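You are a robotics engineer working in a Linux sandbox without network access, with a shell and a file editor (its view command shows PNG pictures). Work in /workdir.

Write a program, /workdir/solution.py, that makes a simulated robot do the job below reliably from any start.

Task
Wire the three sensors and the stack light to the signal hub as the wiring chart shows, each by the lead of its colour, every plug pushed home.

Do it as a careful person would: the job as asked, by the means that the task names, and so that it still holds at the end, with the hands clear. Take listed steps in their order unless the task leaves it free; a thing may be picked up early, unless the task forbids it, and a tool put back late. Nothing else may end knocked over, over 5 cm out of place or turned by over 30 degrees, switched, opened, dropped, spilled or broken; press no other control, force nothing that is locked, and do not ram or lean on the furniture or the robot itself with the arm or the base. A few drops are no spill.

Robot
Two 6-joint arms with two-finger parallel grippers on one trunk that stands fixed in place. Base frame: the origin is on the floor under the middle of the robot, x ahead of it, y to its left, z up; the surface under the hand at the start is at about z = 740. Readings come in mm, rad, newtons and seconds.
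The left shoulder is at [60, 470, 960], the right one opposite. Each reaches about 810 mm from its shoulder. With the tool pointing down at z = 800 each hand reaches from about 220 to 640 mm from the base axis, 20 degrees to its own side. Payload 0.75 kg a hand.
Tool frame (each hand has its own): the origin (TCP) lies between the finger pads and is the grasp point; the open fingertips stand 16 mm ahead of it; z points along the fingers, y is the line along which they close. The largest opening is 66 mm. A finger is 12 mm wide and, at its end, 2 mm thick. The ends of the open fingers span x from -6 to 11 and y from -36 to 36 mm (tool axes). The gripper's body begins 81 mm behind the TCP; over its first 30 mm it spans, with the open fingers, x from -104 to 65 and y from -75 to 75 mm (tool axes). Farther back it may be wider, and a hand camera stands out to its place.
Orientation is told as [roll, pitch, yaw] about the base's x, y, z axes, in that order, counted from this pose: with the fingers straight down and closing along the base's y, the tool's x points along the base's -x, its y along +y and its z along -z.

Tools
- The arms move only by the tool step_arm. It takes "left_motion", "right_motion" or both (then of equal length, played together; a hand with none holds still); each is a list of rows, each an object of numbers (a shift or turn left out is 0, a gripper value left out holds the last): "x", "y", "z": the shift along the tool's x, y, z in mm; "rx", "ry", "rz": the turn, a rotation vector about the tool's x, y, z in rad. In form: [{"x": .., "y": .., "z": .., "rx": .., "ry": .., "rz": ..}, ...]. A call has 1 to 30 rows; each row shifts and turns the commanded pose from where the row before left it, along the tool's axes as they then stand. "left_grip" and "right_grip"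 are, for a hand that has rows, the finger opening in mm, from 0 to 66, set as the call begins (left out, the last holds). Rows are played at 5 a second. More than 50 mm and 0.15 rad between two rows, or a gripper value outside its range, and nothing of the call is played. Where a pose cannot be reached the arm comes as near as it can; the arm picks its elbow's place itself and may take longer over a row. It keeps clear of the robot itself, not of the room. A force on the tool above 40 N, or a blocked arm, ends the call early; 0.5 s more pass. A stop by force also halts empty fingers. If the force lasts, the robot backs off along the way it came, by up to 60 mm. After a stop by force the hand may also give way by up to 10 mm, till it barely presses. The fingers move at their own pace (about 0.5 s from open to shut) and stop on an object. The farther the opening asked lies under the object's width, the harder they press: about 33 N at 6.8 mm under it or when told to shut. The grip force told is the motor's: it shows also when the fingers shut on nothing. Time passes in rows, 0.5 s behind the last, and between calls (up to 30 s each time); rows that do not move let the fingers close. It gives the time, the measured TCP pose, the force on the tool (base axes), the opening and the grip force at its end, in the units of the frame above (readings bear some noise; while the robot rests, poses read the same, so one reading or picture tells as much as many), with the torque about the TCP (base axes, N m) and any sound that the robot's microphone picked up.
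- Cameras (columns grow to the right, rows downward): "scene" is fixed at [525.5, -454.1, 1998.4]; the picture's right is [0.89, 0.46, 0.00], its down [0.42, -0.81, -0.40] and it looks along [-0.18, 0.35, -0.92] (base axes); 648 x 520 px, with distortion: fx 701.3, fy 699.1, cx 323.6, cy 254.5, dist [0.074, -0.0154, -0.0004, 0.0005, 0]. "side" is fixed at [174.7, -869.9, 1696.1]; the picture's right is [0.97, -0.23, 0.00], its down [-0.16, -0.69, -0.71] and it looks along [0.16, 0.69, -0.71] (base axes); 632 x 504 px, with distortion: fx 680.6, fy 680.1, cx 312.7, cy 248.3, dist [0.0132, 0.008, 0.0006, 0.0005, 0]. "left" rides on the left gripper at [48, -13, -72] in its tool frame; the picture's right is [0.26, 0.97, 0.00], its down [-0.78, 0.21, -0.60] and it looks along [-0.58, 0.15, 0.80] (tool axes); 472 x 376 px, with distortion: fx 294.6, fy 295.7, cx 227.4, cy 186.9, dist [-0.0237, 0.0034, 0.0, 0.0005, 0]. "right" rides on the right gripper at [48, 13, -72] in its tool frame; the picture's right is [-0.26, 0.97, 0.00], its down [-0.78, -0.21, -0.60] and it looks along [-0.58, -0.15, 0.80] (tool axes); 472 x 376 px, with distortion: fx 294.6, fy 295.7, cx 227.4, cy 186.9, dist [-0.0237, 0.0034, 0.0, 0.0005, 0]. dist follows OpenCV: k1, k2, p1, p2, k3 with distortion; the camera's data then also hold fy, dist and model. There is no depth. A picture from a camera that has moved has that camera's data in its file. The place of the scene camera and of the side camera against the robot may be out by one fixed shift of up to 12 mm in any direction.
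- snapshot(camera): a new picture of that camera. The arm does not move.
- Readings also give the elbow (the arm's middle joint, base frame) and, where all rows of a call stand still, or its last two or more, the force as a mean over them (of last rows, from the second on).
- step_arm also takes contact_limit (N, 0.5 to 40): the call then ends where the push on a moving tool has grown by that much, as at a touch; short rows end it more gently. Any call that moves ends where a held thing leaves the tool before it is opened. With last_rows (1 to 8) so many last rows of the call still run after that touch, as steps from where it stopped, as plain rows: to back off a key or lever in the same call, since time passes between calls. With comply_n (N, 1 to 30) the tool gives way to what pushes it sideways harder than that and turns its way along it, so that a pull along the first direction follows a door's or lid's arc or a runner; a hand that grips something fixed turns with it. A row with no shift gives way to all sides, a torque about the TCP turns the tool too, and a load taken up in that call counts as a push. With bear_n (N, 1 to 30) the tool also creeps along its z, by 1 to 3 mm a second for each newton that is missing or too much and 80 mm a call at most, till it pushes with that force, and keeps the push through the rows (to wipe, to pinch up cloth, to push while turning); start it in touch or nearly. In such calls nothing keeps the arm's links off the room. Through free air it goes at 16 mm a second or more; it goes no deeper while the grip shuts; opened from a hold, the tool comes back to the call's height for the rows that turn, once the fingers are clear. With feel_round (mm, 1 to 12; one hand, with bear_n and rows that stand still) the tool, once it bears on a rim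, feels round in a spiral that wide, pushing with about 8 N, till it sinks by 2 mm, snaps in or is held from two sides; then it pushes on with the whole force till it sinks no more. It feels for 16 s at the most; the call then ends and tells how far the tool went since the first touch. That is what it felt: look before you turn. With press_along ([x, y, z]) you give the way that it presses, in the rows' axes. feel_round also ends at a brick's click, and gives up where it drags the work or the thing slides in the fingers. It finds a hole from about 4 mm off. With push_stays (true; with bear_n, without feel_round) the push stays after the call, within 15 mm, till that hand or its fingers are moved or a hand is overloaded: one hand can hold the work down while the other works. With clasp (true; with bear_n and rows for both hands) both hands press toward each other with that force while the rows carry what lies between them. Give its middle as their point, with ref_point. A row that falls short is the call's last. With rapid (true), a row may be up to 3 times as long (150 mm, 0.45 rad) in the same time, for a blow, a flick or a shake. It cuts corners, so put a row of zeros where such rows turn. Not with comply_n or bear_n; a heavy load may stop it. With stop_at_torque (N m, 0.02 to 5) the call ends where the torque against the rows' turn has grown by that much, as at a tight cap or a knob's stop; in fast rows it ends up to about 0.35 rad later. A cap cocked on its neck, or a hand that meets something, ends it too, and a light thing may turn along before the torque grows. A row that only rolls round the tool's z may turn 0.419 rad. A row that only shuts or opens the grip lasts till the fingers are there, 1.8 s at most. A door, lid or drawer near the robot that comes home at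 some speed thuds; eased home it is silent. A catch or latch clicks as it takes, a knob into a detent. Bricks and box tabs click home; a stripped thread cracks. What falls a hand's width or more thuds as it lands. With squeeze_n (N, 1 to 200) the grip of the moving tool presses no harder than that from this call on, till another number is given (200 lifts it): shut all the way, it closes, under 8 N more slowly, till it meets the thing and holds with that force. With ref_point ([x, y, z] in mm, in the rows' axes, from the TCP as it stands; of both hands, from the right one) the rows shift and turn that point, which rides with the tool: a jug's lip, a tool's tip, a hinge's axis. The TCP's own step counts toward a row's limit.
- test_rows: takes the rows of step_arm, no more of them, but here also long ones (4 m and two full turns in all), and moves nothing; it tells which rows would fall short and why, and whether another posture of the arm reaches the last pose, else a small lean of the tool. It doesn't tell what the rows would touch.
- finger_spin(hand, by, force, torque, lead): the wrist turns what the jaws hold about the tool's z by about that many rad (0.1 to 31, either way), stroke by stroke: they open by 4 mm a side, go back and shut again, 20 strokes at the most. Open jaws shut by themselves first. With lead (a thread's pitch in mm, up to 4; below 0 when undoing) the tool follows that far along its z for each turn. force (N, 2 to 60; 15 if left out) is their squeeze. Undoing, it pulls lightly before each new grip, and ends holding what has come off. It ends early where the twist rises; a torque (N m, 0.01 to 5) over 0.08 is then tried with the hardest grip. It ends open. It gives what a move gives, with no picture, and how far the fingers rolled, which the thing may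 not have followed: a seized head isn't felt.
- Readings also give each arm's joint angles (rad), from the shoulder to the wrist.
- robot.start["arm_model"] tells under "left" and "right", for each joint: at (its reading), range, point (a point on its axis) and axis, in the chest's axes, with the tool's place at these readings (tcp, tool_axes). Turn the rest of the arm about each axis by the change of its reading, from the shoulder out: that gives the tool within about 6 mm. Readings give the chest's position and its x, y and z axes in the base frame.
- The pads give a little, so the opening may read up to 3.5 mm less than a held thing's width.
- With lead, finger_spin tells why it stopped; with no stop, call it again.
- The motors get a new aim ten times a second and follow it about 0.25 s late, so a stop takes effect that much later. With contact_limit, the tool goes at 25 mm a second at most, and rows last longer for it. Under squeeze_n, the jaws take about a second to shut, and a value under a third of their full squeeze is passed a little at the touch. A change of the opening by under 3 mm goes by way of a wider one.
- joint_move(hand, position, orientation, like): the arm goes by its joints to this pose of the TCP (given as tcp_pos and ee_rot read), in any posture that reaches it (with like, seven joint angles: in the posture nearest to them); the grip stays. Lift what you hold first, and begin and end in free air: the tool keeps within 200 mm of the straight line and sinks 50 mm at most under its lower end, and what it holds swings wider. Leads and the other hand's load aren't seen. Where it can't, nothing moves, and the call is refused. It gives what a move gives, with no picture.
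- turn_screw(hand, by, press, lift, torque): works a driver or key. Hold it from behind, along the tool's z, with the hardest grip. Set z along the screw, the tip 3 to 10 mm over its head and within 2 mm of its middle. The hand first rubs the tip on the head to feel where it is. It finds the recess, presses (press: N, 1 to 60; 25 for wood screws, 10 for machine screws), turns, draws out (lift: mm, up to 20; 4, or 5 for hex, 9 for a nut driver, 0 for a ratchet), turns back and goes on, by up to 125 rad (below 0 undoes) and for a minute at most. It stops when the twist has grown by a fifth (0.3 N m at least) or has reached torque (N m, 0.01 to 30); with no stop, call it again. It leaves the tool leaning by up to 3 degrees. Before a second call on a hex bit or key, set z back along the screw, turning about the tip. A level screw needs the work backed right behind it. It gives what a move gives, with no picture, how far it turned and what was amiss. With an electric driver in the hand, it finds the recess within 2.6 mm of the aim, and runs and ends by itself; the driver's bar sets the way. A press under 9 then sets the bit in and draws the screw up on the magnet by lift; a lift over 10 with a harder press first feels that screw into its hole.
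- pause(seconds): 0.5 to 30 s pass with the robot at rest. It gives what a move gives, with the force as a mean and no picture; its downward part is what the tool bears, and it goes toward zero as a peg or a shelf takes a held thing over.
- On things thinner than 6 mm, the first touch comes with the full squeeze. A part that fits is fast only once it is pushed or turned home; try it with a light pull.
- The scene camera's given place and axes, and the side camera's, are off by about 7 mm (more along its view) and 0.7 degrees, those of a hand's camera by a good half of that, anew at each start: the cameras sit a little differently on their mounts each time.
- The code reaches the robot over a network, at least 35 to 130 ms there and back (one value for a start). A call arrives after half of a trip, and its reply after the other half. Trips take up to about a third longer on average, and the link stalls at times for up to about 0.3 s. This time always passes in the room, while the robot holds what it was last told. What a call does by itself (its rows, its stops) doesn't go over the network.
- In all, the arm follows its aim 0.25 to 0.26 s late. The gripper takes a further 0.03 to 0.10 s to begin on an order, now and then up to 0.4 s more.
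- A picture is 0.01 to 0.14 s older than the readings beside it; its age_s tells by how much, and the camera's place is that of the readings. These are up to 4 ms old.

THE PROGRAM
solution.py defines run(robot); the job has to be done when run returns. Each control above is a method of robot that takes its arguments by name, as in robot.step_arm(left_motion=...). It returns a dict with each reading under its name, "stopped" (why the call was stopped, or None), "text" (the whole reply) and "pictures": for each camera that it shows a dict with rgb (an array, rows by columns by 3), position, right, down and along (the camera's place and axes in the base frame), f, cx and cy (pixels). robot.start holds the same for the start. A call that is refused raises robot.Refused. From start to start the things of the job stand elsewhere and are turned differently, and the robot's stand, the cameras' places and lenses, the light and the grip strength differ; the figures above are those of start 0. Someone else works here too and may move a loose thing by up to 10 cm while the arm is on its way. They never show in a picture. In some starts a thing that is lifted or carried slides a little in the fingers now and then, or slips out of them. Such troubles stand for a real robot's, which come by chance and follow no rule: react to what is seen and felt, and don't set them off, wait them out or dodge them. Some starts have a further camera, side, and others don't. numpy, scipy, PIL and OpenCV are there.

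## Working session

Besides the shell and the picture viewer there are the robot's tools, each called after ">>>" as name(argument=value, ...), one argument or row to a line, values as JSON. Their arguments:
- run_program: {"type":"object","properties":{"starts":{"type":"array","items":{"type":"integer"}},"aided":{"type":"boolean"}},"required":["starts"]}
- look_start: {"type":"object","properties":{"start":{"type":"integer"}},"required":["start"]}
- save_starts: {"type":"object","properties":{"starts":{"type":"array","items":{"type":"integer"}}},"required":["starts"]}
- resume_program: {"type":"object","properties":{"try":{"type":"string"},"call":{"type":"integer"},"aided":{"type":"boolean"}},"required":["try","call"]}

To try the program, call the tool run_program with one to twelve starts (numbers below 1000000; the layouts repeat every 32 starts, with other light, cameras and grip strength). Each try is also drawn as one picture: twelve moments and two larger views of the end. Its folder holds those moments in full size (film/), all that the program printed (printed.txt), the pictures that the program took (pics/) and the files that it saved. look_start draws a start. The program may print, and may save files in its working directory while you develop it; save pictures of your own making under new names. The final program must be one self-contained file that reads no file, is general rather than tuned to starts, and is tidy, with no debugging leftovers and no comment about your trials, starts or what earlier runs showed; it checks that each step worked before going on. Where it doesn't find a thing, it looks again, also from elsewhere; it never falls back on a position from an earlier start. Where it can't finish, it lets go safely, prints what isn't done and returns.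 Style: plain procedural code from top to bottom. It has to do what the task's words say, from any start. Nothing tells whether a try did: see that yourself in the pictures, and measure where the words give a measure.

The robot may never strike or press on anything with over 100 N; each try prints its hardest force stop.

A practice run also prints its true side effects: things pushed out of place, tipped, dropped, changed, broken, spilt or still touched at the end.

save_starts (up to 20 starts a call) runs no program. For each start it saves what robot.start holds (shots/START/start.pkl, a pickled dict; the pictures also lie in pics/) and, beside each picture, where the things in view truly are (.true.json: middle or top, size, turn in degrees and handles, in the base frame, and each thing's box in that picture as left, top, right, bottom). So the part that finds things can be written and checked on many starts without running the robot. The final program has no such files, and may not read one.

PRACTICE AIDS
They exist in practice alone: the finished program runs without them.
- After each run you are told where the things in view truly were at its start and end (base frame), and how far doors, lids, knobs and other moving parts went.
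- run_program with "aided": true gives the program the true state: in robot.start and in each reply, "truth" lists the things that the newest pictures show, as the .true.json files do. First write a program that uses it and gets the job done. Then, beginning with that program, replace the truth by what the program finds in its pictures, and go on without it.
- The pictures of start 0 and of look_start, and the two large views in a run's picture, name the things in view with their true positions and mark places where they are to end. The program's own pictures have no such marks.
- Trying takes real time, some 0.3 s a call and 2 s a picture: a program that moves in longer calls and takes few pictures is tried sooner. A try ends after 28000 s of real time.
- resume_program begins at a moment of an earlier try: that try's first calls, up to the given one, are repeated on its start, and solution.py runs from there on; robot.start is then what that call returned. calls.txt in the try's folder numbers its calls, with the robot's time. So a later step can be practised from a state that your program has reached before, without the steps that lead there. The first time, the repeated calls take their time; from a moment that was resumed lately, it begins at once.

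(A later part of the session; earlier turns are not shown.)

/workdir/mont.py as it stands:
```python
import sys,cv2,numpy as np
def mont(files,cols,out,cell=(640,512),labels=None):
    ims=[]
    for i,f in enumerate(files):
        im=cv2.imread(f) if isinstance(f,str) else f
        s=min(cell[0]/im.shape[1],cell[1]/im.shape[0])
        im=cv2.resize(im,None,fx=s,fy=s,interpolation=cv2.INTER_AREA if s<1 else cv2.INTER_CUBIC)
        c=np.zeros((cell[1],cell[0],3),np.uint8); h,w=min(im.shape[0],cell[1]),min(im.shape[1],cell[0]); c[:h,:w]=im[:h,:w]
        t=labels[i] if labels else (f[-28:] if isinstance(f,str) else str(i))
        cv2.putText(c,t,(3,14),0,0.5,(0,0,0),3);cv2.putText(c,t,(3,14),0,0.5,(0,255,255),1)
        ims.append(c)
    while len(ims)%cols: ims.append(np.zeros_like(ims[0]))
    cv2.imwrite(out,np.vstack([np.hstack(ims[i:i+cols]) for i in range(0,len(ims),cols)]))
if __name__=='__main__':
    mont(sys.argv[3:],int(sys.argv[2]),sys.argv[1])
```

View /workdir/v/b.png

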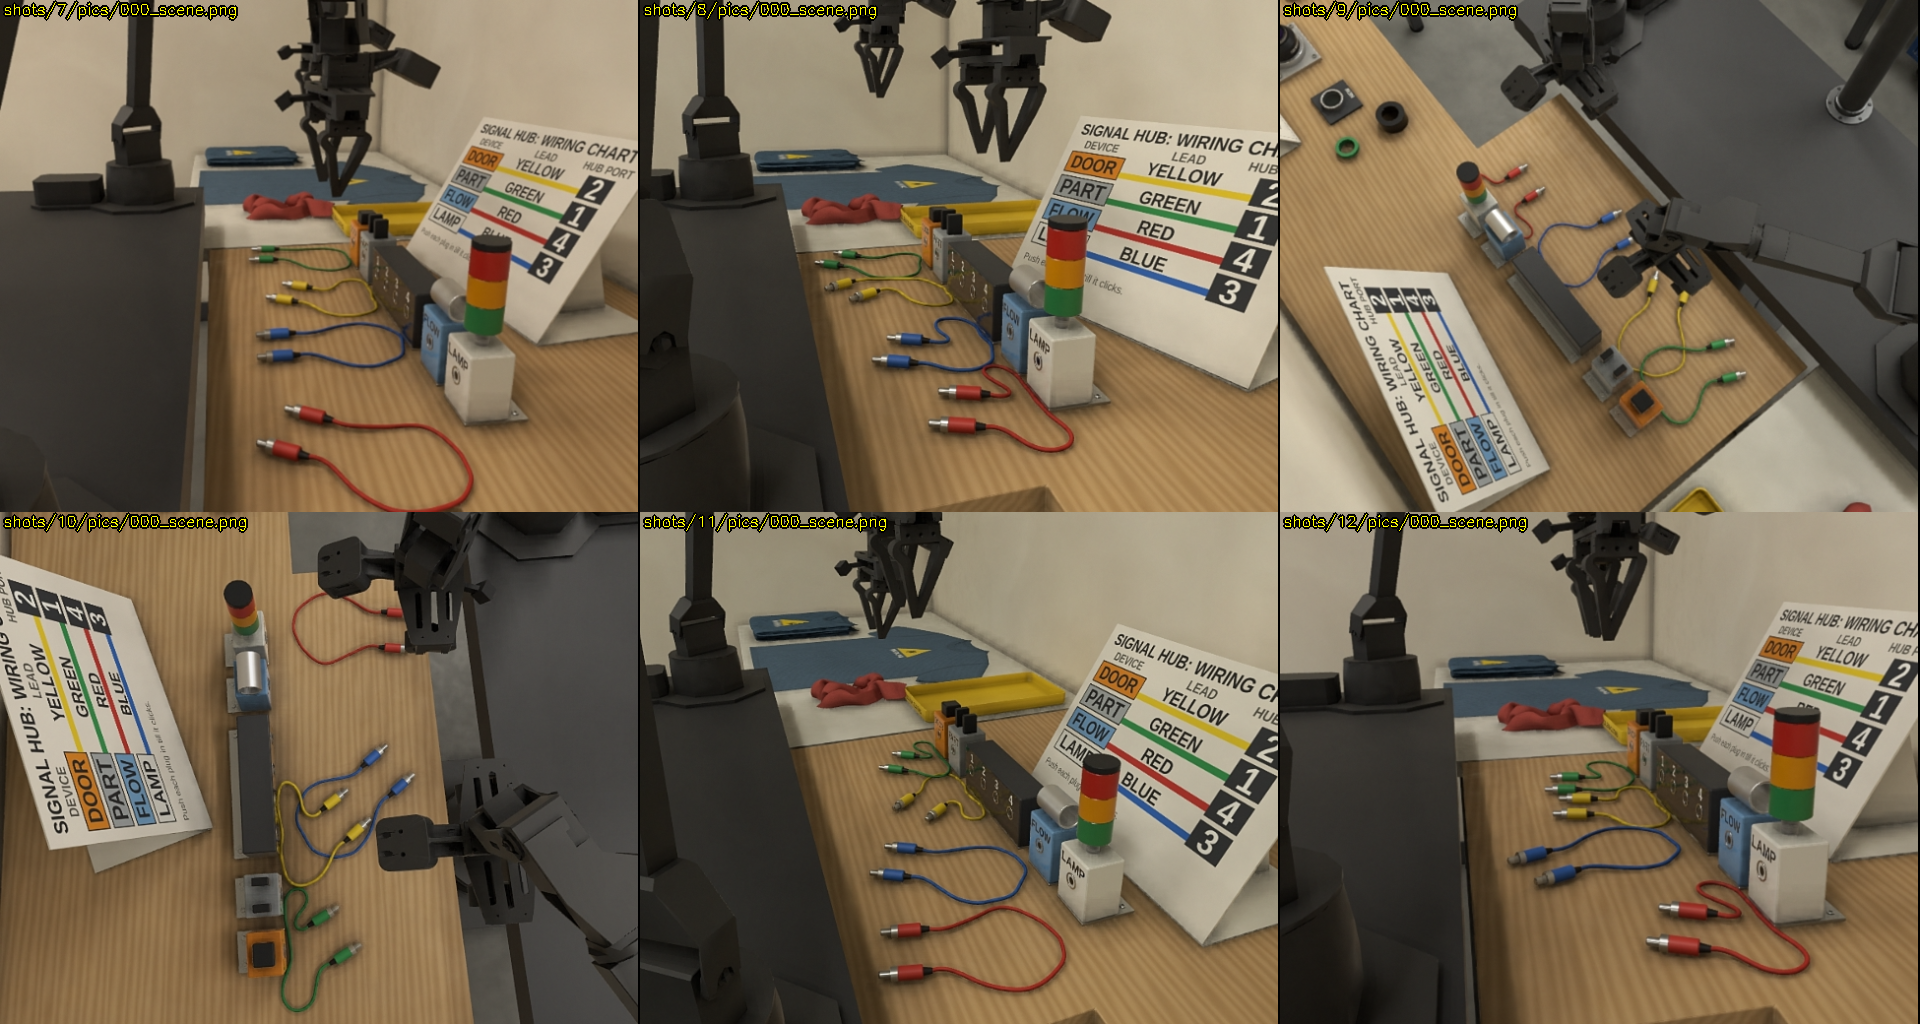

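View /workdir/v/d.png

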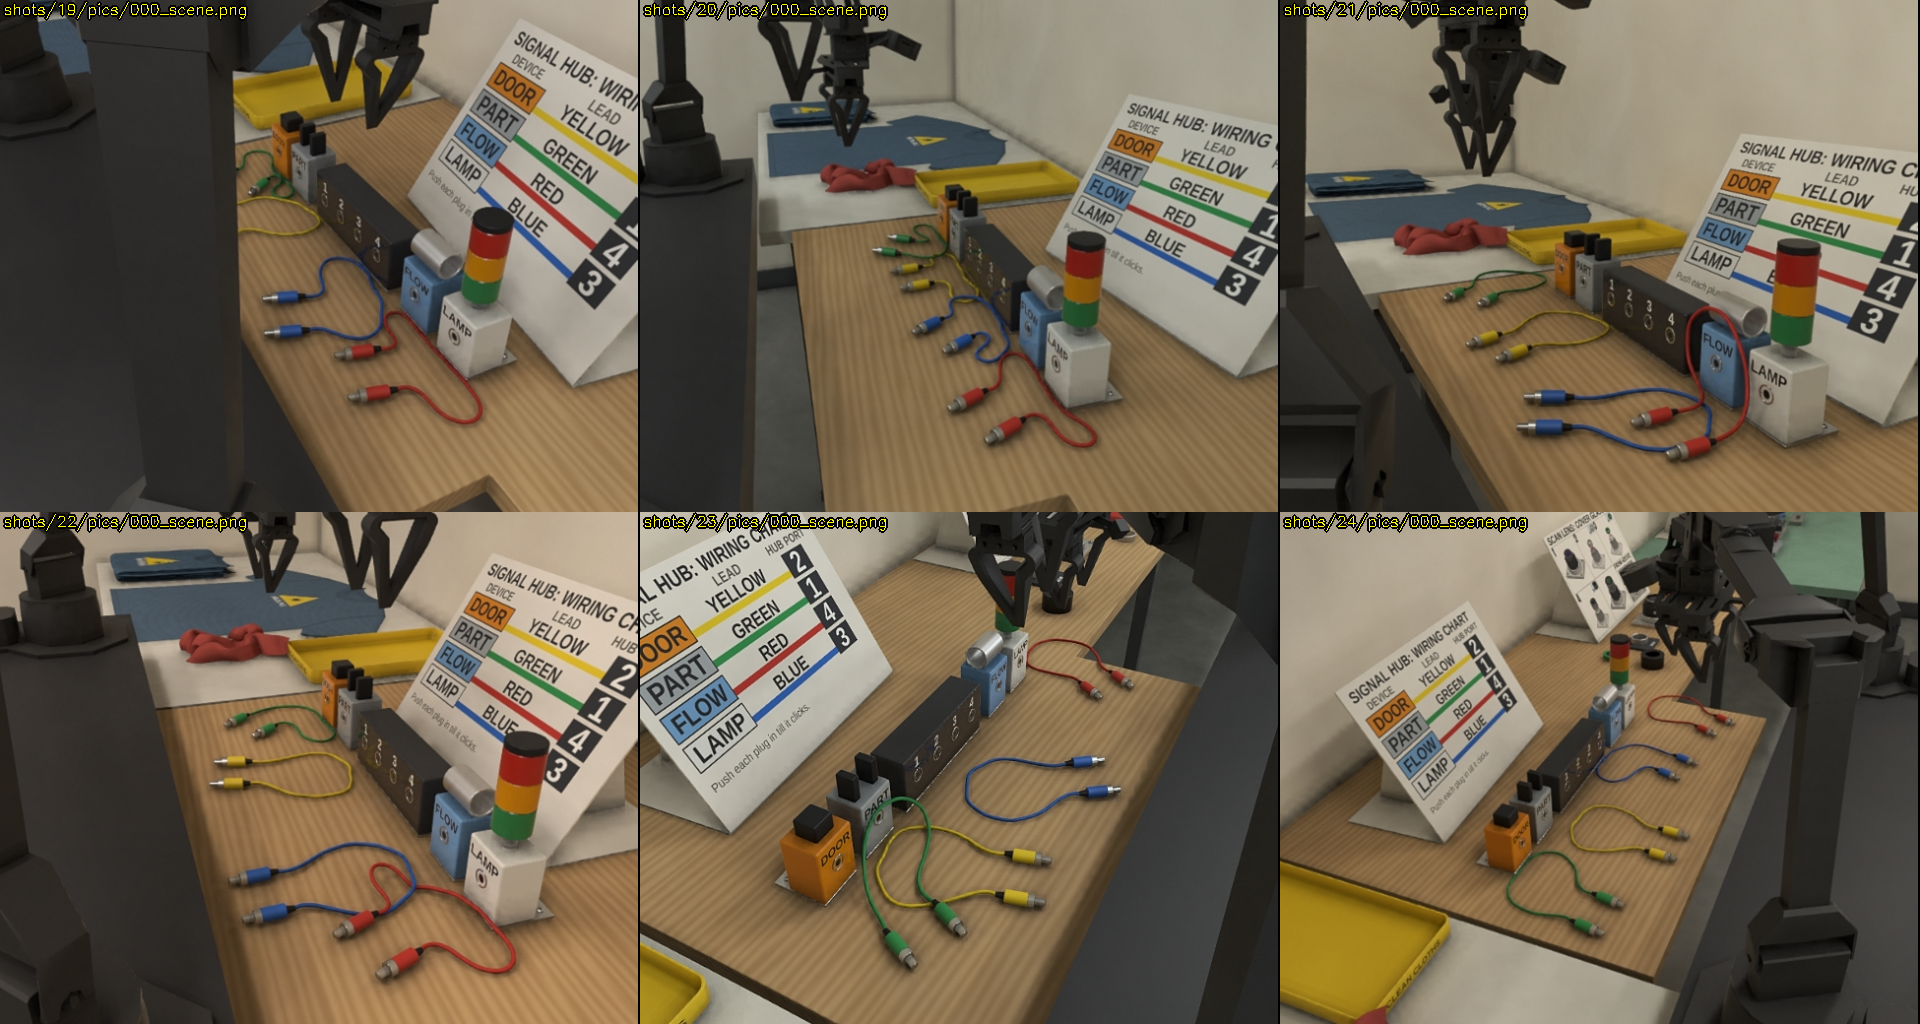

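```bash
cd /workdir; mkdir -p dev; cat > dev/lib0.py <<'E'
import numpy as np, cv2, time, pickle
from scipy.spatial.transform import Rotation as Rot
np.set_printoptions(precision=2,suppress=True,linewidth=160)
R0=np.diag([-1.,1.,-1.])
def rot_of(rpy): return Rot.from_euler('xyz',rpy).as_matrix()@R0
def ori(yaw,tilt): return rot_of([0,-np.radians(tilt),np.radians(yaw)])
S={}
LOG=[]
def pose(r,h): return np.array(r[h+'_tcp_pos'],float),rot_of(r[h+'_ee_rot'])
def init(robot):
    S['r']=robot.start
    for h in('left','right'): S[h]=pose(robot.start,h)
def rows_to(P0,Ra,P1,Rb,step=40,turn=0.12,n=None):
    rv=Rot.from_matrix(Ra.T@Rb).as_rotvec()
    n=n or max(1,int(np.ceil(max(np.linalg.norm(P1-P0)/step,np.linalg.norm(rv)/turn))))
    rows=[];R=Ra
    for i in range(n):
        d=R.T@(P1-P0)/n
        rows.append(dict(zip(('x','y','z','rx','ry','rz'),map(float,[*d,*(rv/n)]))))
        R=R@Rot.from_rotvec(rv/n).as_matrix()
    return rows
def report(h,tag=''):
    r=S['r'];P,R=pose(r,h);Pc,Rc=S[h]
    print(tag,h,'t',r['t'],'P',P,'err',P-Pc,'rot err',np.degrees(Rot.from_matrix(R@Rc.T).as_rotvec()),'F',r[h+'_ft_force'],'gap',r[h+'_finger_gap'],r[h+'_grip_force'],'q',r[h+'_joint angles'],r['stopped'],list(r.get('pictures',{})))
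def move(robot,h,P,R,grip=None,tag='',step=40,**kw):
    P=np.array(P,float)
    rows=rows_to(*S[h],P,R,step=step)
    for i in range(0,len(rows),30):
        a={h+'_motion':rows[i:i+30]}
        if grip is not None:a[h+'_grip']=grip
        t=time.time()
        S['r']=robot.step_arm(**a,**kw)
    S[h]=(P,R)
    report(h,tag+' %.1fs'%(time.time()-t))
    return S['r']
def snap(robot,c,tag=''):
    t=time.time()
    r=robot.snapshot(camera=c)
    LOG.append((tag,c,r))
    print('snap',tag,c,'%.1fs'%(time.time()-t),list(r))
    return r
E
cat > dev/e1.py <<'E'
def run(robot):
    init(robot)
    print([x for x in dir(robot) if not x.startswith('_')])
    h='right'
    for i in range(3):
        r=move(robot,h,*S[h],tag='still')
    print(r['text'])
    move(robot,'left',[300,350,1050],ori(0,0))
    move(robot,h,[330,-60,950],ori(0,20)); snap(robot,h,'a')
    move(robot,h,[330,-60,860],ori(0,35)); r=snap(robot,h,'b')
    print(r['text'])
    move(robot,h,[400,-40,820],ori(10,35)); snap(robot,h,'c')
    move(robot,h,[400,-40,820],ori(10,35),grip=14); move(robot,h,*S[h]); snap(robot,h,'d')
    move(robot,h,[420,-150,820],ori(10,35),grip=0);snap(robot,h,'e')
    move(robot,h,[420,20,810],ori(10,20));snap(robot,h,'f')
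    snap(robot,'side')
    pickle.dump(LOG,open('log.pkl','wb'))
E
cat dev/lib0.py dev/e1.py > solution.py
```

```text
(no output)
```

>>> run_program(
  starts=[0],
  aided=true,
)

```text
start 0: the program ran to its end; ended at 15 s after 18 calls; force stops 0; side effects: none; picture: runs/003_start0/film.png
truly, at the start (base frame, mm): yellow lead middle [426.0, 60.0, 743.0]; yellow plug middle [357.0, 77.0, 747.0], turned 76.0 degrees; yellow plug middle [341.0, 15.0, 747.0], turned 76.0 degrees; green lead middle [412.0, 253.0, 743.0]; green plug middle [312.0, 295.0, 747.0], turned 101.0 degrees; green plug middle [324.0, 232.0, 747.0], turned 101.0 degrees; red lead middle [372.0, -246.0, 743.0]; red plug middle [258.0, -254.0, 747.0], turned 110.0 degrees; red plug middle [280.0, -314.0, 747.0], turned 110.0 degrees; blue lead middle [390.0, -77.0, 743.0]; blue plug middle [273.0, -65.0, 747.0], turned 116.0 degrees; blue plug middle [301.0, -123.0, 747.0], turned 116.0 degrees; wiring chart middle [677.0, 7.0, 873.0], turned -81.0 degrees
truly, at the end (base frame, mm): yellow lead middle [426.0, 60.0, 743.0]; yellow plug middle [357.0, 77.0, 747.0], turned 76.0 degrees; yellow plug middle [341.0, 15.0, 747.0], turned 76.0 degrees; green lead middle [412.0, 253.0, 743.0]; green plug middle [312.0, 295.0, 747.0], turned 101.0 degrees; green plug middle [324.0, 232.0, 747.0], turned 101.0 degrees; red lead middle [372.0, -246.0, 743.0]; red plug middle [258.0, -254.0, 747.0], turned 110.0 degrees; red plug middle [280.0, -314.0, 747.0], turned 110.0 degrees; blue lead middle [390.0, -77.0, 743.0]; blue plug middle [273.0, -65.0, 747.0], turned 116.0 degrees; blue plug middle [301.0, -123.0, 747.0], turned 116.0 degrees; wiring chart middle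 [677.0, 7.0, 873.0], turned -81.0 degrees; red wiping cloth middle [380.0, 648.0, 756.0], its own corners [[272.0, 686.0, 742.0], [272.0, 614.0, 741.0], [479.0, 564.0, 761.0], [378.0, 723.0, 748.0]], 35% lying open
, 0.0, 1.386, 0.002, 1.595, 0.885]
left_elbow: [130.7, 383.8, 1245.5]
right_tcp_pos: [267.6, -111.4, 1089.2]
right_ee_rot: [-0.01, 0.003, 0.002]
right_ft_force: [-0.3, -1.5, -1.9]
right_mean force: [-0.11, -1.43, -1.17]
right_torque: [0.09, 0.01, 0.0]
right_finger_gap: 66.0
right_grip_force: 0.0
right_joint angles: [1.047, 0.208, 0.0, 1.203, -0.002, 1.742, 1.045]
right_elbow: [118.3, -369.2, 1240.2]
right joints allow a turn about the tool's z of: [1.92, -4.014]
chest position: [-0.0, -0.1, 959.9]
chest axes: [[1.0, 0.0, 0.0], [0.0, 1.0, 0.0], [0.0, 0.0, 1.0]]
 0.7s left t 4.2 P [ 305.9  346.7 1048.1] err [ 5.9 -3.3 -1.9] rot err [ 0.29  0.57 -0.17] F [6.0, -3.4, 2.8] gap 66.0 0.0 q [0.464, -0.269, 0.0, 1.897, 0.002, 1.525, 0.461] None []
 0.7s right t 6.1 P [329.7 -59.3 957.9] err [-0.3  0.7  7.9] rot err [ 0.86 -0.17  0.03] F [1.2, 2.0, 3.9] gap 66.0 0.0 q [1.114, 0.368, 0.0, 1.447, -0.335, 1.173, 1.222] None []
snap a right 0.9s ['stopped', 'text', 'taken', 'truth', 'pictures']
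 0.6s right t 7.6 P [327.9 -57.4 867.8] err [-2.1  2.6  7.8] rot err [ 0.98 -0.13 -0.51] F [0.6, 1.9, 3.1] gap 66.0 0.0 q [1.215, 0.475, 0.0, 1.693, -0.763, 0.885, 1.698] None []
snap b right 0.6s ['stopped', 'text', 'taken', 'truth', 'pictures']
taken
 0.5s right t 9.0 P [396.2 -41.9 822.2] err [-3.8 -1.9  2.2] rot err [-0.2   0.07 -0.56] F [-4.4, -7.6, 1.8] gap 66.0 0.0 q [1.072, 0.637, 0.0, 1.574, -0.789, 0.689, 1.47] None []
snap c right 0.5s ['stopped', 'text', 'taken', 'truth', 'pictures']
 0.5s right t 10.3 P [397.7 -40.2 821.4] err [-2.3 -0.2  1.4] rot err [-0.02  0.11  0.08] F [-3.3, -4.2, 2.6] gap 13.9 0.0 q [1.068, 0.642, 0.0, 1.571, -0.787, 0.677, 1.456] None []
 0.3s right t 11.2 P [397.8 -40.1 821.5] err [-2.2 -0.1  1.5] rot err [-0.02  0.11  0.08] F [-3.4, -5.1, 1.6] gap 13.9 0.0 q [1.068, 0.642, 0.0, 1.571, -0.787, 0.677, 1.456] None []
snap d right 0.9s ['stopped', 'text', 'taken', 'truth', 'pictures']
 0.5s right t 12.6 P [ 416.7 -149.1  809.7] err [ -3.3   0.9 -10.3] rot err [-0.89  0.94 -0.06] F [5.0, 7.3, -3.4] gap 0.2 25.7 q [0.89, 0.478, 0.0, 1.932, -0.988, 0.464, 1.555] None []
snap e right 0.5s ['stopped', 'text', 'taken', 'truth', 'pictures']
 0.7s right t 14.4 P [418.4  18.6 812.5] err [-1.6 -1.4  2.5] rot err [ 0.22 -0.31 -0.14] F [-7.3, -10.6, 0.6] gap 0.2 25.6 q [1.023, 0.911, 0.0, 0.988, -0.307, 1.023, 0.983] None []
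snap f right 0.5s ['stopped', 'text', 'taken', 'truth', 'pictures']
snap  side 0.7s ['stopped', 'text', 'taken', 'truth', 'pictures']
```

```bash
cd /workdir; ls -R runs/003_start0 | head -60; head -c 2500 runs/003_start0/printed.txt; cat runs/003_start0/calls.txt | cut -c1-200; python3 - <<'E'
from mont import mont
import glob
f=sorted(glob.glob('runs/003_start0/pics/*right.png'))[-6:]
mont(f,3,'v/a.png',cell=(660,526))
E
```

```text
runs/003_start0:
calls.txt
film
film.png
log.pkl
pics
printed.txt
solution.py

runs/003_start0/film:
00_0s.png
01_0s.png
02_6s.png
03_6s.png
04_6s.png
05_6s.png
06_11s.png
07_11s.png
08_11s.png
09_11s.png
10_15s.png
11_15s.png

runs/003_start0/pics:
000_left.json
000_left.png
000_right.json
000_right.png
000_scene.json
000_scene.png
000_side.json
000_side.png
007_right.json
007_right.png
009_right.json
009_right.png
011_right.json
011_right.png
015_right.json
015_right.png
017_right.json
017_right.png
019_right.json
019_right.png
020_side.json
020_side.png
['Refused', 'start']
still 0.4s right t 0.8 P [ 267.7 -111.5 1089.2] err [0.  0.  0.1] rot err [0. 0. 0.] F [-0.4, -2.3, -2.0] gap 66.0 0.1 q [1.047, 0.208, 0.0, 1.203, -0.002, 1.742, 1.045] None []
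still 0.3s right t 1.7 P [ 267.6 -111.5 1089.2] err [-0.1  0.   0.1] rot err [ 0.   -0.    0.11] F [-1.4, -1.1, -1.4] gap 66.0 0.1 q [1.047, 0.208, 0.0, 1.203, -0.002, 1.742, 1.045] None []
still 0.3s right t 2.5 P [ 267.6 -111.4 1089.2] err [-0.1  0.1  0.1] rot err [ 0.   -0.    0.11] F [-0.3, -1.5, -1.9] gap 66.0 0.0 q [1.047, 0.208, 0.0, 1.203, -0.002, 1.742, 1.045] None []
t: 2.5
left_tcp_pos: [318.3, 154.9, 1050.4]
left_ee_rot: [0.007, 0.005, 0.002]
left_ft_force: [-1.3, 2.3, -2.1]
left_mean force: [-2.1, 2.27, -2.38]
left_torque: [-0.14, -0.17, 0.02]
left_finger_gap: 66.0
left_grip_force: 0.0
left_joint angles: [0.883, 0.169, 0.0, 1.386, 0.002, 1.595, 0.885]
left_elbow: [130.7, 383.8, 1245.5]
right_tcp_pos: [267.6, -111.4, 1089.2]
right_ee_rot: [-0.01, 0.003, 0.002]
right_ft_force: [-0.3, -1.5, -1.9]
right_mean force: [-0.11, -1.43, -1.17]
right_torque: [0.09, 0.01, 0.0]
right_finger_gap: 66.0
right_grip_force: 0.0
right_joint angles: [1.047, 0.208, 0.0, 1.203, -0.002, 1.742, 1.045]
right_elbow: [118.3, -369.2, 1240.2]
right joints allow a turn about the tool's z of: [1.92, -4.014]
chest position: [-0.0, -0.1, 959.9]
chest axes: [[1.0, 0.0, 0.0], [0.0, 1.0, 0.0], [0.0, 0.0, 1.0]]
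 0.7s left t 4.2 P [ 305.9  346.7 1048.1] err [ 5.9 -3.3 -1.9] rot err [ 0.29  0.57 -0.17] F [6.0, -3.4, 2.8] gap 66.0 0.0 q [0.464, -0.269, 0.0, 1.897, 0.002, 1.525, 0.461] None []
 0.7s right t 6.1 P [329.7 -59.3 957.9] err [-0.3  0.7  7.9] rot err [ 0.86 -0.17  0.03] F [1.2, 2.0, 3.9] gap 66.0 0.0 q [1.114, 0.368, 0.0, 1.447, -0.335, 1.173, 1.222] None []
snap a right 0.9s ['stopped', 'text', 'taken', 'truth', 'pictures']
 0.6s right t 7.6 P [327.9 -57.4 867.8] err [-2.1  2.6  7.8] rot err [ 0.98 -0.13 -0.51] F [0.6, 1.9, 3.1] gap 66.0 0.0 q [1.215, 0.475, 0.0, 1.693, -0.763, 0.885, 1.698] None []
snap b right 0.6s ['stopped', 'text', 'taken', 'truth', 'pictures']
taken
 0.5s right t 9.0 P [396.2 -41.9 822.2] err [-3.8 -1.9  2.2] rot err [-0.2   0.07 -0.56] F [-4.4, -7.6, 1.8] gap 66.0 0.0 q [1.072, 0.637, 0.0, 1.574, -0.789, 0.689, 1.47] None []
snap c right 0.5s ['stopped', 'text', 'taken', 'truth', 'pictures']
 0.5s right t 10.3 P [397.7 -40.2 821.4] err [-2.3 -0.2  1.4] rot err [-0.02  0.11  0.08] F [-3.3, -4.2, 2.6] gap 13.9 0.0 q [1.068, 0.642, 0.0, 1.571, -0.787, 0.677,1 0.8 s step_arm
2 1.7 s step_arm
3 2.5 s step_arm
4 4.2 s step_arm
5 6.1 s step_arm
6 6.2 s snapshot
7 7.6 s step_arm
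8 7.7 s snapshot
9 9.0 s step_arm
10 9.1 s snapshot
11 10.3 s step_arm
12 11.2 s step_arm
13 11.3 s snapshot
14 12.6 s step_arm
15 12.7 s snapshot
16 14.4 s step_arm
17 14.5 s snapshot
18 14.7 s snapshot
```

View /workdir/v/a.png

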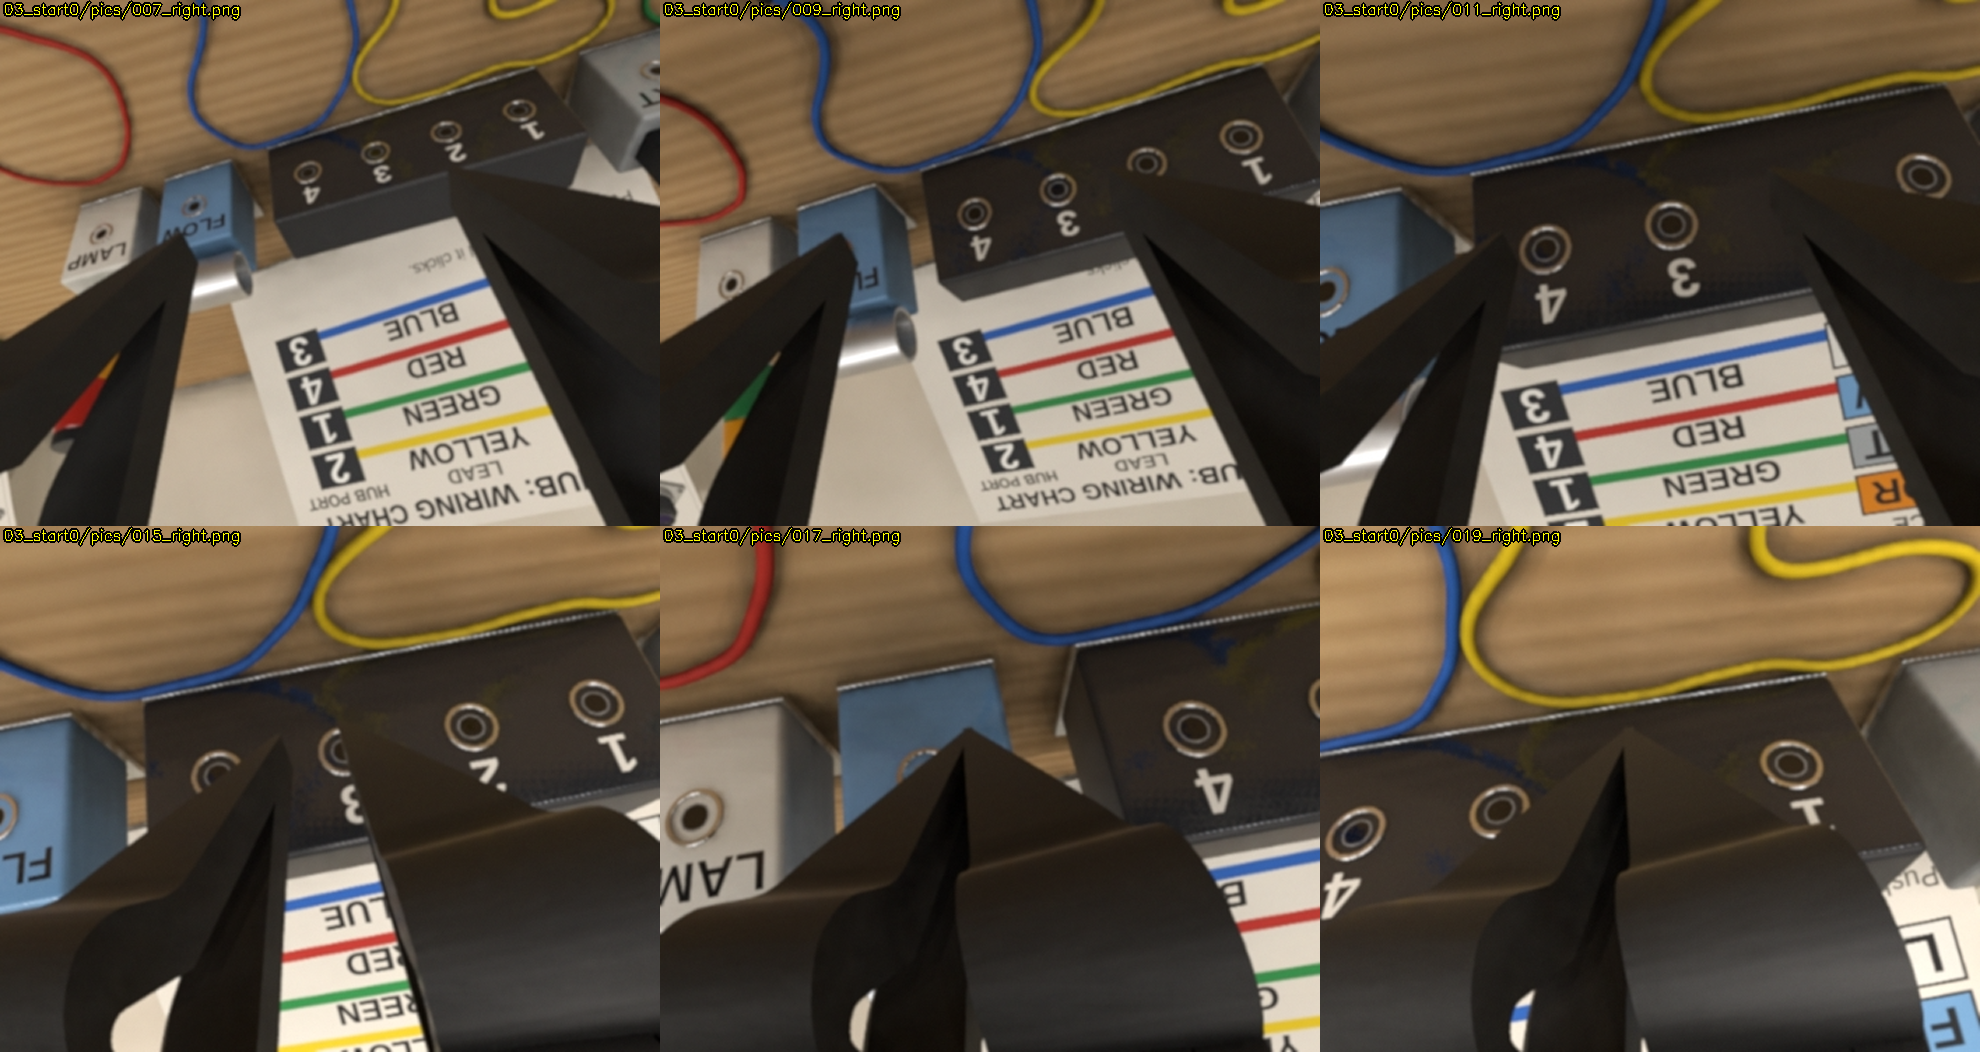

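```bash
cd /workdir; cat > dev/lib1.py <<'E'
import numpy as np, cv2, time, pickle
from scipy.spatial.transform import Rotation as Rot
np.set_printoptions(precision=2,suppress=True,linewidth=160)
R0=np.diag([-1.,1.,-1.])
def rot_of(rpy): return Rot.from_euler('xyz',rpy).as_matrix()@R0
def ori(yaw,tilt=0,roll=0): return Rot.from_euler('ZXY',[yaw,roll,-tilt],degrees=True).as_matrix()@R0
S={}
LOG=[]
def pose(r,h): return np.array(r[h+'_tcp_pos'],float),rot_of(r[h+'_ee_rot'])
def init(robot,**cmd):
    S['r']=robot.start
    for h in('left','right'):
        if h in cmd: S[h]=np.array(cmd[h],float);continue
        P,R=pose(robot.start,h); y,r,t=Rot.from_matrix(R@R0).as_euler('ZXY',degrees=True)
        S[h]=np.array([*P,y,-t,r])
def report(h,tag=''):
    r=S['r'];P,R=pose(r,h);c=S[h]
    print(tag,h,'t',r['t'],'P',P,'err',P-c[:3],'rot err',np.degrees(Rot.from_matrix(R@ori(*c[3:]).T).as_rotvec()),'F',r[h+'_ft_force'],'gap',r[h+'_finger_gap'],r[h+'_grip_force'],'q',r[h+'_joint angles'],r['stopped'])
def move(robot,h,c,grip=None,tag='',step=40,turn=7,still=0,**kw):
    c=np.array(list(c)+[0]*(6-len(c)),float);a=S[h]
    n=max(1,int(np.ceil(max(np.linalg.norm((c-a)[:3])/step,np.linalg.norm((c-a)[3:])/turn))))
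    rows=[]
    for i in range(n):
        u=a+(c-a)*i/n;v=a+(c-a)*(i+1)/n;R=ori(*u[3:])
        rows.append(dict(zip(('x','y','z','rx','ry','rz'),map(float,[*(R.T@(v-u)[:3]),*Rot.from_matrix(R.T@ori(*v[3:])).as_rotvec()]))))
    rows+=[{'x':0}]*still
    for i in range(0,len(rows),30):
        k={h+'_motion':rows[i:i+30]}
        if grip is not None:k[h+'_grip']=grip
        S['r']=robot.step_arm(**k,**kw)
    S[h]=c
    report(h,tag)
    return S['r']
def snap(robot,c,tag=''):
    r=robot.snapshot(camera=c)
    LOG.append((tag,c,r['pictures'][c],{k:v for k,v in S['r'].items() if k!='pictures'},r.get('truth')))
    return r
def dump(): pickle.dump(LOG,open('log.pkl','wb'))
E
cat > dev/e2.py <<'E'
def run(robot):
    init(robot)
    move(robot,'left',[250,430,1050,0])
    h='right'
    for c in [[280,-200,1000,0,0],[280,-50,1000,0,0],[300,-200,920,0,10],[300,-50,920,0,10],[330,60,920,0,10],[330,-250,880,20,20],[330,0,860,10,20],[350,-120,860,10,0],[350,-120,860,10,30],[350,-120,860,10,10,30],[400,-60,830,10,10],[400,-190,850,10,35],
      [330,-190,950,90,0],[330,-150,950,180,0],[330,-250,900,200,0],[290,-310,830,200,0],[280,-314,790,200,0],[280,-314,790,200,20],[300,-120,830,200,0],[350,20,830,170,0]]:
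        move(robot,h,c,still=2); snap(robot,h,str(c))
    move(robot,h,[330,-190,1000,90,0]);snap(robot,'side');snap(robot,'scene')
    move(robot,h,[250,-430,1050,0,0])
    h='left'
    for c in [[280,200,1000,0,0],[280,50,1000,0,0],[300,200,920,0,10],[300,50,920,0,10],[330,-60,920,0,10],[330,250,880,-20,20],[330,0,860,10,20],[350,120,860,10,0],[350,120,860,10,30],[380,160,830,10,10],
      [330,190,950,-90,0],[330,150,950,-180,0],[330,250,900,-170,0],[320,290,830,-170,0],[312,295,790,-170,0],[350,50,830,-190,0]]:
        move(robot,h,c,still=2); snap(robot,h,str(c))
    dump()
E
cat dev/lib1.py dev/e2.py > solution.py
```

```text
(no output)
```

>>> run_program(
  starts=[0],
  aided=true,
)

```text
start 0: the program ran to its end; ended at 93 s after 77 calls; force stops 0; side effects: none; picture: runs/004_start0/film.png
truly, at the start (base frame, mm): yellow lead middle [426.0, 60.0, 743.0]; yellow plug middle [357.0, 77.0, 747.0], turned 76.0 degrees; yellow plug middle [341.0, 15.0, 747.0], turned 76.0 degrees; green lead middle [412.0, 253.0, 743.0]; green plug middle [312.0, 295.0, 747.0], turned 101.0 degrees; green plug middle [324.0, 232.0, 747.0], turned 101.0 degrees; red lead middle [372.0, -246.0, 743.0]; red plug middle [258.0, -254.0, 747.0], turned 110.0 degrees; red plug middle [280.0, -314.0, 747.0], turned 110.0 degrees; blue lead middle [390.0, -77.0, 743.0]; blue plug middle [273.0, -65.0, 747.0], turned 116.0 degrees; blue plug middle [301.0, -123.0, 747.0], turned 116.0 degrees; wiring chart middle [677.0, 7.0, 873.0], turned -81.0 degrees
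truly, at the end (base frame, mm): yellow lead middle [426.0, 60.0, 743.0]; yellow plug middle [357.0, 77.0, 747.0], turned 76.0 degrees; yellow plug middle [341.0, 15.0, 747.0], turned 76.0 degrees; green lead middle [412.0, 253.0, 743.0]; green plug middle [312.0, 295.0, 747.0], turned 101.0 degrees; green plug middle [324.0, 232.0, 747.0], turned 101.0 degrees; red lead middle [372.0, -246.0, 743.0]; red plug middle [258.0, -254.0, 747.0], turned 110.0 degrees; red plug middle [280.0, -314.0, 747.0], turned 110.0 degrees; blue lead middle [390.0, -77.0, 743.0]; blue plug middle [273.0, -65.0, 747.0], turned 116.0 degrees; blue plug middle [301.0, -123.0, 747.0], turned 116.0 degrees; wiring chart middle [677.0, 7.0, 873.0], turned -81.0 degrees; knurled clamp ring middle [505.0, -540.0, 756.0], turned 90.0 degrees
1] F [-4.7, 10.0, -4.7] gap 66.0 0.0 q [1.084, 0.408, 0.0, 1.196, -0.003, 1.531, 1.086] None
 left t 60.9 P [298.9 197.1 915.2] err [-1.1 -2.9 -4.8] rot err [ 0.9   0.72 -0.02] F [4.5, -6.7, -0.3] gap 66.0 0.1 q [0.927, 0.072, 0.0, 1.995, -0.164, 0.997, 1.009] None
 left t 62.9 P [303.   51.1 923.9] err [3.  1.1 3.9] rot err [-0.11 -0.08 -0.02] F [-4.5, 8.2, -1.1] gap 66.0 0.1 q [1.11, 0.435, 0.0, 1.431, -0.168, 1.201, 1.164] None
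 left t 64.8 P [331.8 -60.4 923.1] err [ 1.8 -0.4  3.1] rot err [ 0.11 -0.2   0.13] F [-4.9, 14.6, -2.5] gap 66.0 0.1 q [1.152, 1.005, 0.0, 0.401, -0.164, 1.663, 1.133] None
 left t 67.7 P [329.4 247.2 875.7] err [-0.6 -2.8 -4.3] rot err [ 0.63  0.63 -0.03] F [5.1, -6.2, -0.9] gap 66.0 0.0 q [0.771, 0.005, 0.0, 2.274, -0.264, 0.572, 0.621] None
 left t 70.4 P [332.4   0.7 863.1] err [2.4 0.7 3.1] rot err [-0.16 -0.32 -0.05] F [-3.9, 10.9, 0.5] gap 66.0 0.1 q [1.169, 0.703, 0.0, 1.208, -0.375, 1.171, 1.48] None
 left t 72.4 P [348.9 119.2 849.9] err [ -1.1  -0.8 -10.1] rot err [ 0.99  0.35 -0.2 ] F [6.3, -8.3, -3.5] gap 66.0 0.1 q [0.885, 0.497, 0.0, 1.58, -0.005, 1.082, 1.058] None
 left t 74.7 P [352.  121.1 852.6] err [ 2.   1.1 -7.4] rot err [0.96 0.55 0.34] F [3.4, -6.7, -2.4] gap 66.0 0.1 q [1.084, 0.431, 0.0, 1.791, -0.661, 0.885, 1.679] None
 left t 76.5 P [379.6 160.4 833.2] err [-0.4  0.4  3.2] rot err [-0.6  -0.19 -0.03] F [-6.2, 6.4, 1.4] gap 66.0 0.1 q [0.834, 0.438, 0.0, 1.763, -0.192, 0.846, 1.129] None
 left t 80.8 P [330.  191.8 939. ] err [  0.    1.8 -11. ] rot err [1.08 1.38 0.35] F [0.5, 0.4, -5.6] gap 66.0 0.1 q [0.798, 0.183, 0.0, 1.749, 0.005, 1.243, -0.77] None
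 left t 84.6 P [329.8 152.9 952.3] err [-0.2  2.9  2.3] rot err [-0.29 -0.23  0.26] F [-6.4, 5.9, -2.3] gap 66.0 0.0 q [0.866, 0.234, 0.0, 1.627, 0.0, 1.272, -2.272] None
 left t 86.4 P [328.2 249.6 895.4] err [-1.8 -0.4 -4.6] rot err [ 0.63  1.04 -0.  ] F [6.3, -5.5, -0.1] gap 66.0 0.0 q [0.686, 0.12, 0.0, 1.997, 0.002, 1.045, -2.283] None
 left t 88.2 P [321.1 288.  837.7] err [ 1.1 -2.   7.7] rot err [-0.7  -0.65 -0.  ] F [1.1, -1.3, 3.1] gap 66.0 0.1 q [0.606, 0.143, 0.0, 2.208, 0.005, 0.775, -2.365] None
 left t 89.8 P [314.8 292.4 796.7] err [ 2.8 -2.6  6.7] rot err [-0.7  -0.65  0.11] F [1.5, -0.6, 4.6] gap 66.0 0.1 q [0.606, 0.237, 0.0, 2.265, 0.007, 0.621, -2.365] None
 left t 92.6 P [348.5  52.7 831.3] err [-1.5  2.7  1.3] rot err [-0.05 -0.28  0.4 ] F [-7.0, 9.5, -0.2] gap 66.0 0.1 q [0.967, 0.677, 0.0, 1.326, -0.003, 1.134, -2.342] None
```

```bash
cd /workdir; python3 - <<'E'
from mont import mont
import pickle
L=pickle.load(open('runs/004_start0/log.pkl','rb'))
ims=[l[2]['rgb'][:,:,::-1].copy() for l in L]; lab=[f'{i} {l[0]}' for i,l in enumerate(L)]
mont(ims[:12],4,'v/a.png',cell=(472,376),labels=lab[:12])
mont(ims[14:20],3,'v/b.png',cell=(660,526),labels=lab[14:20])
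E
```

```text
(no output)
```

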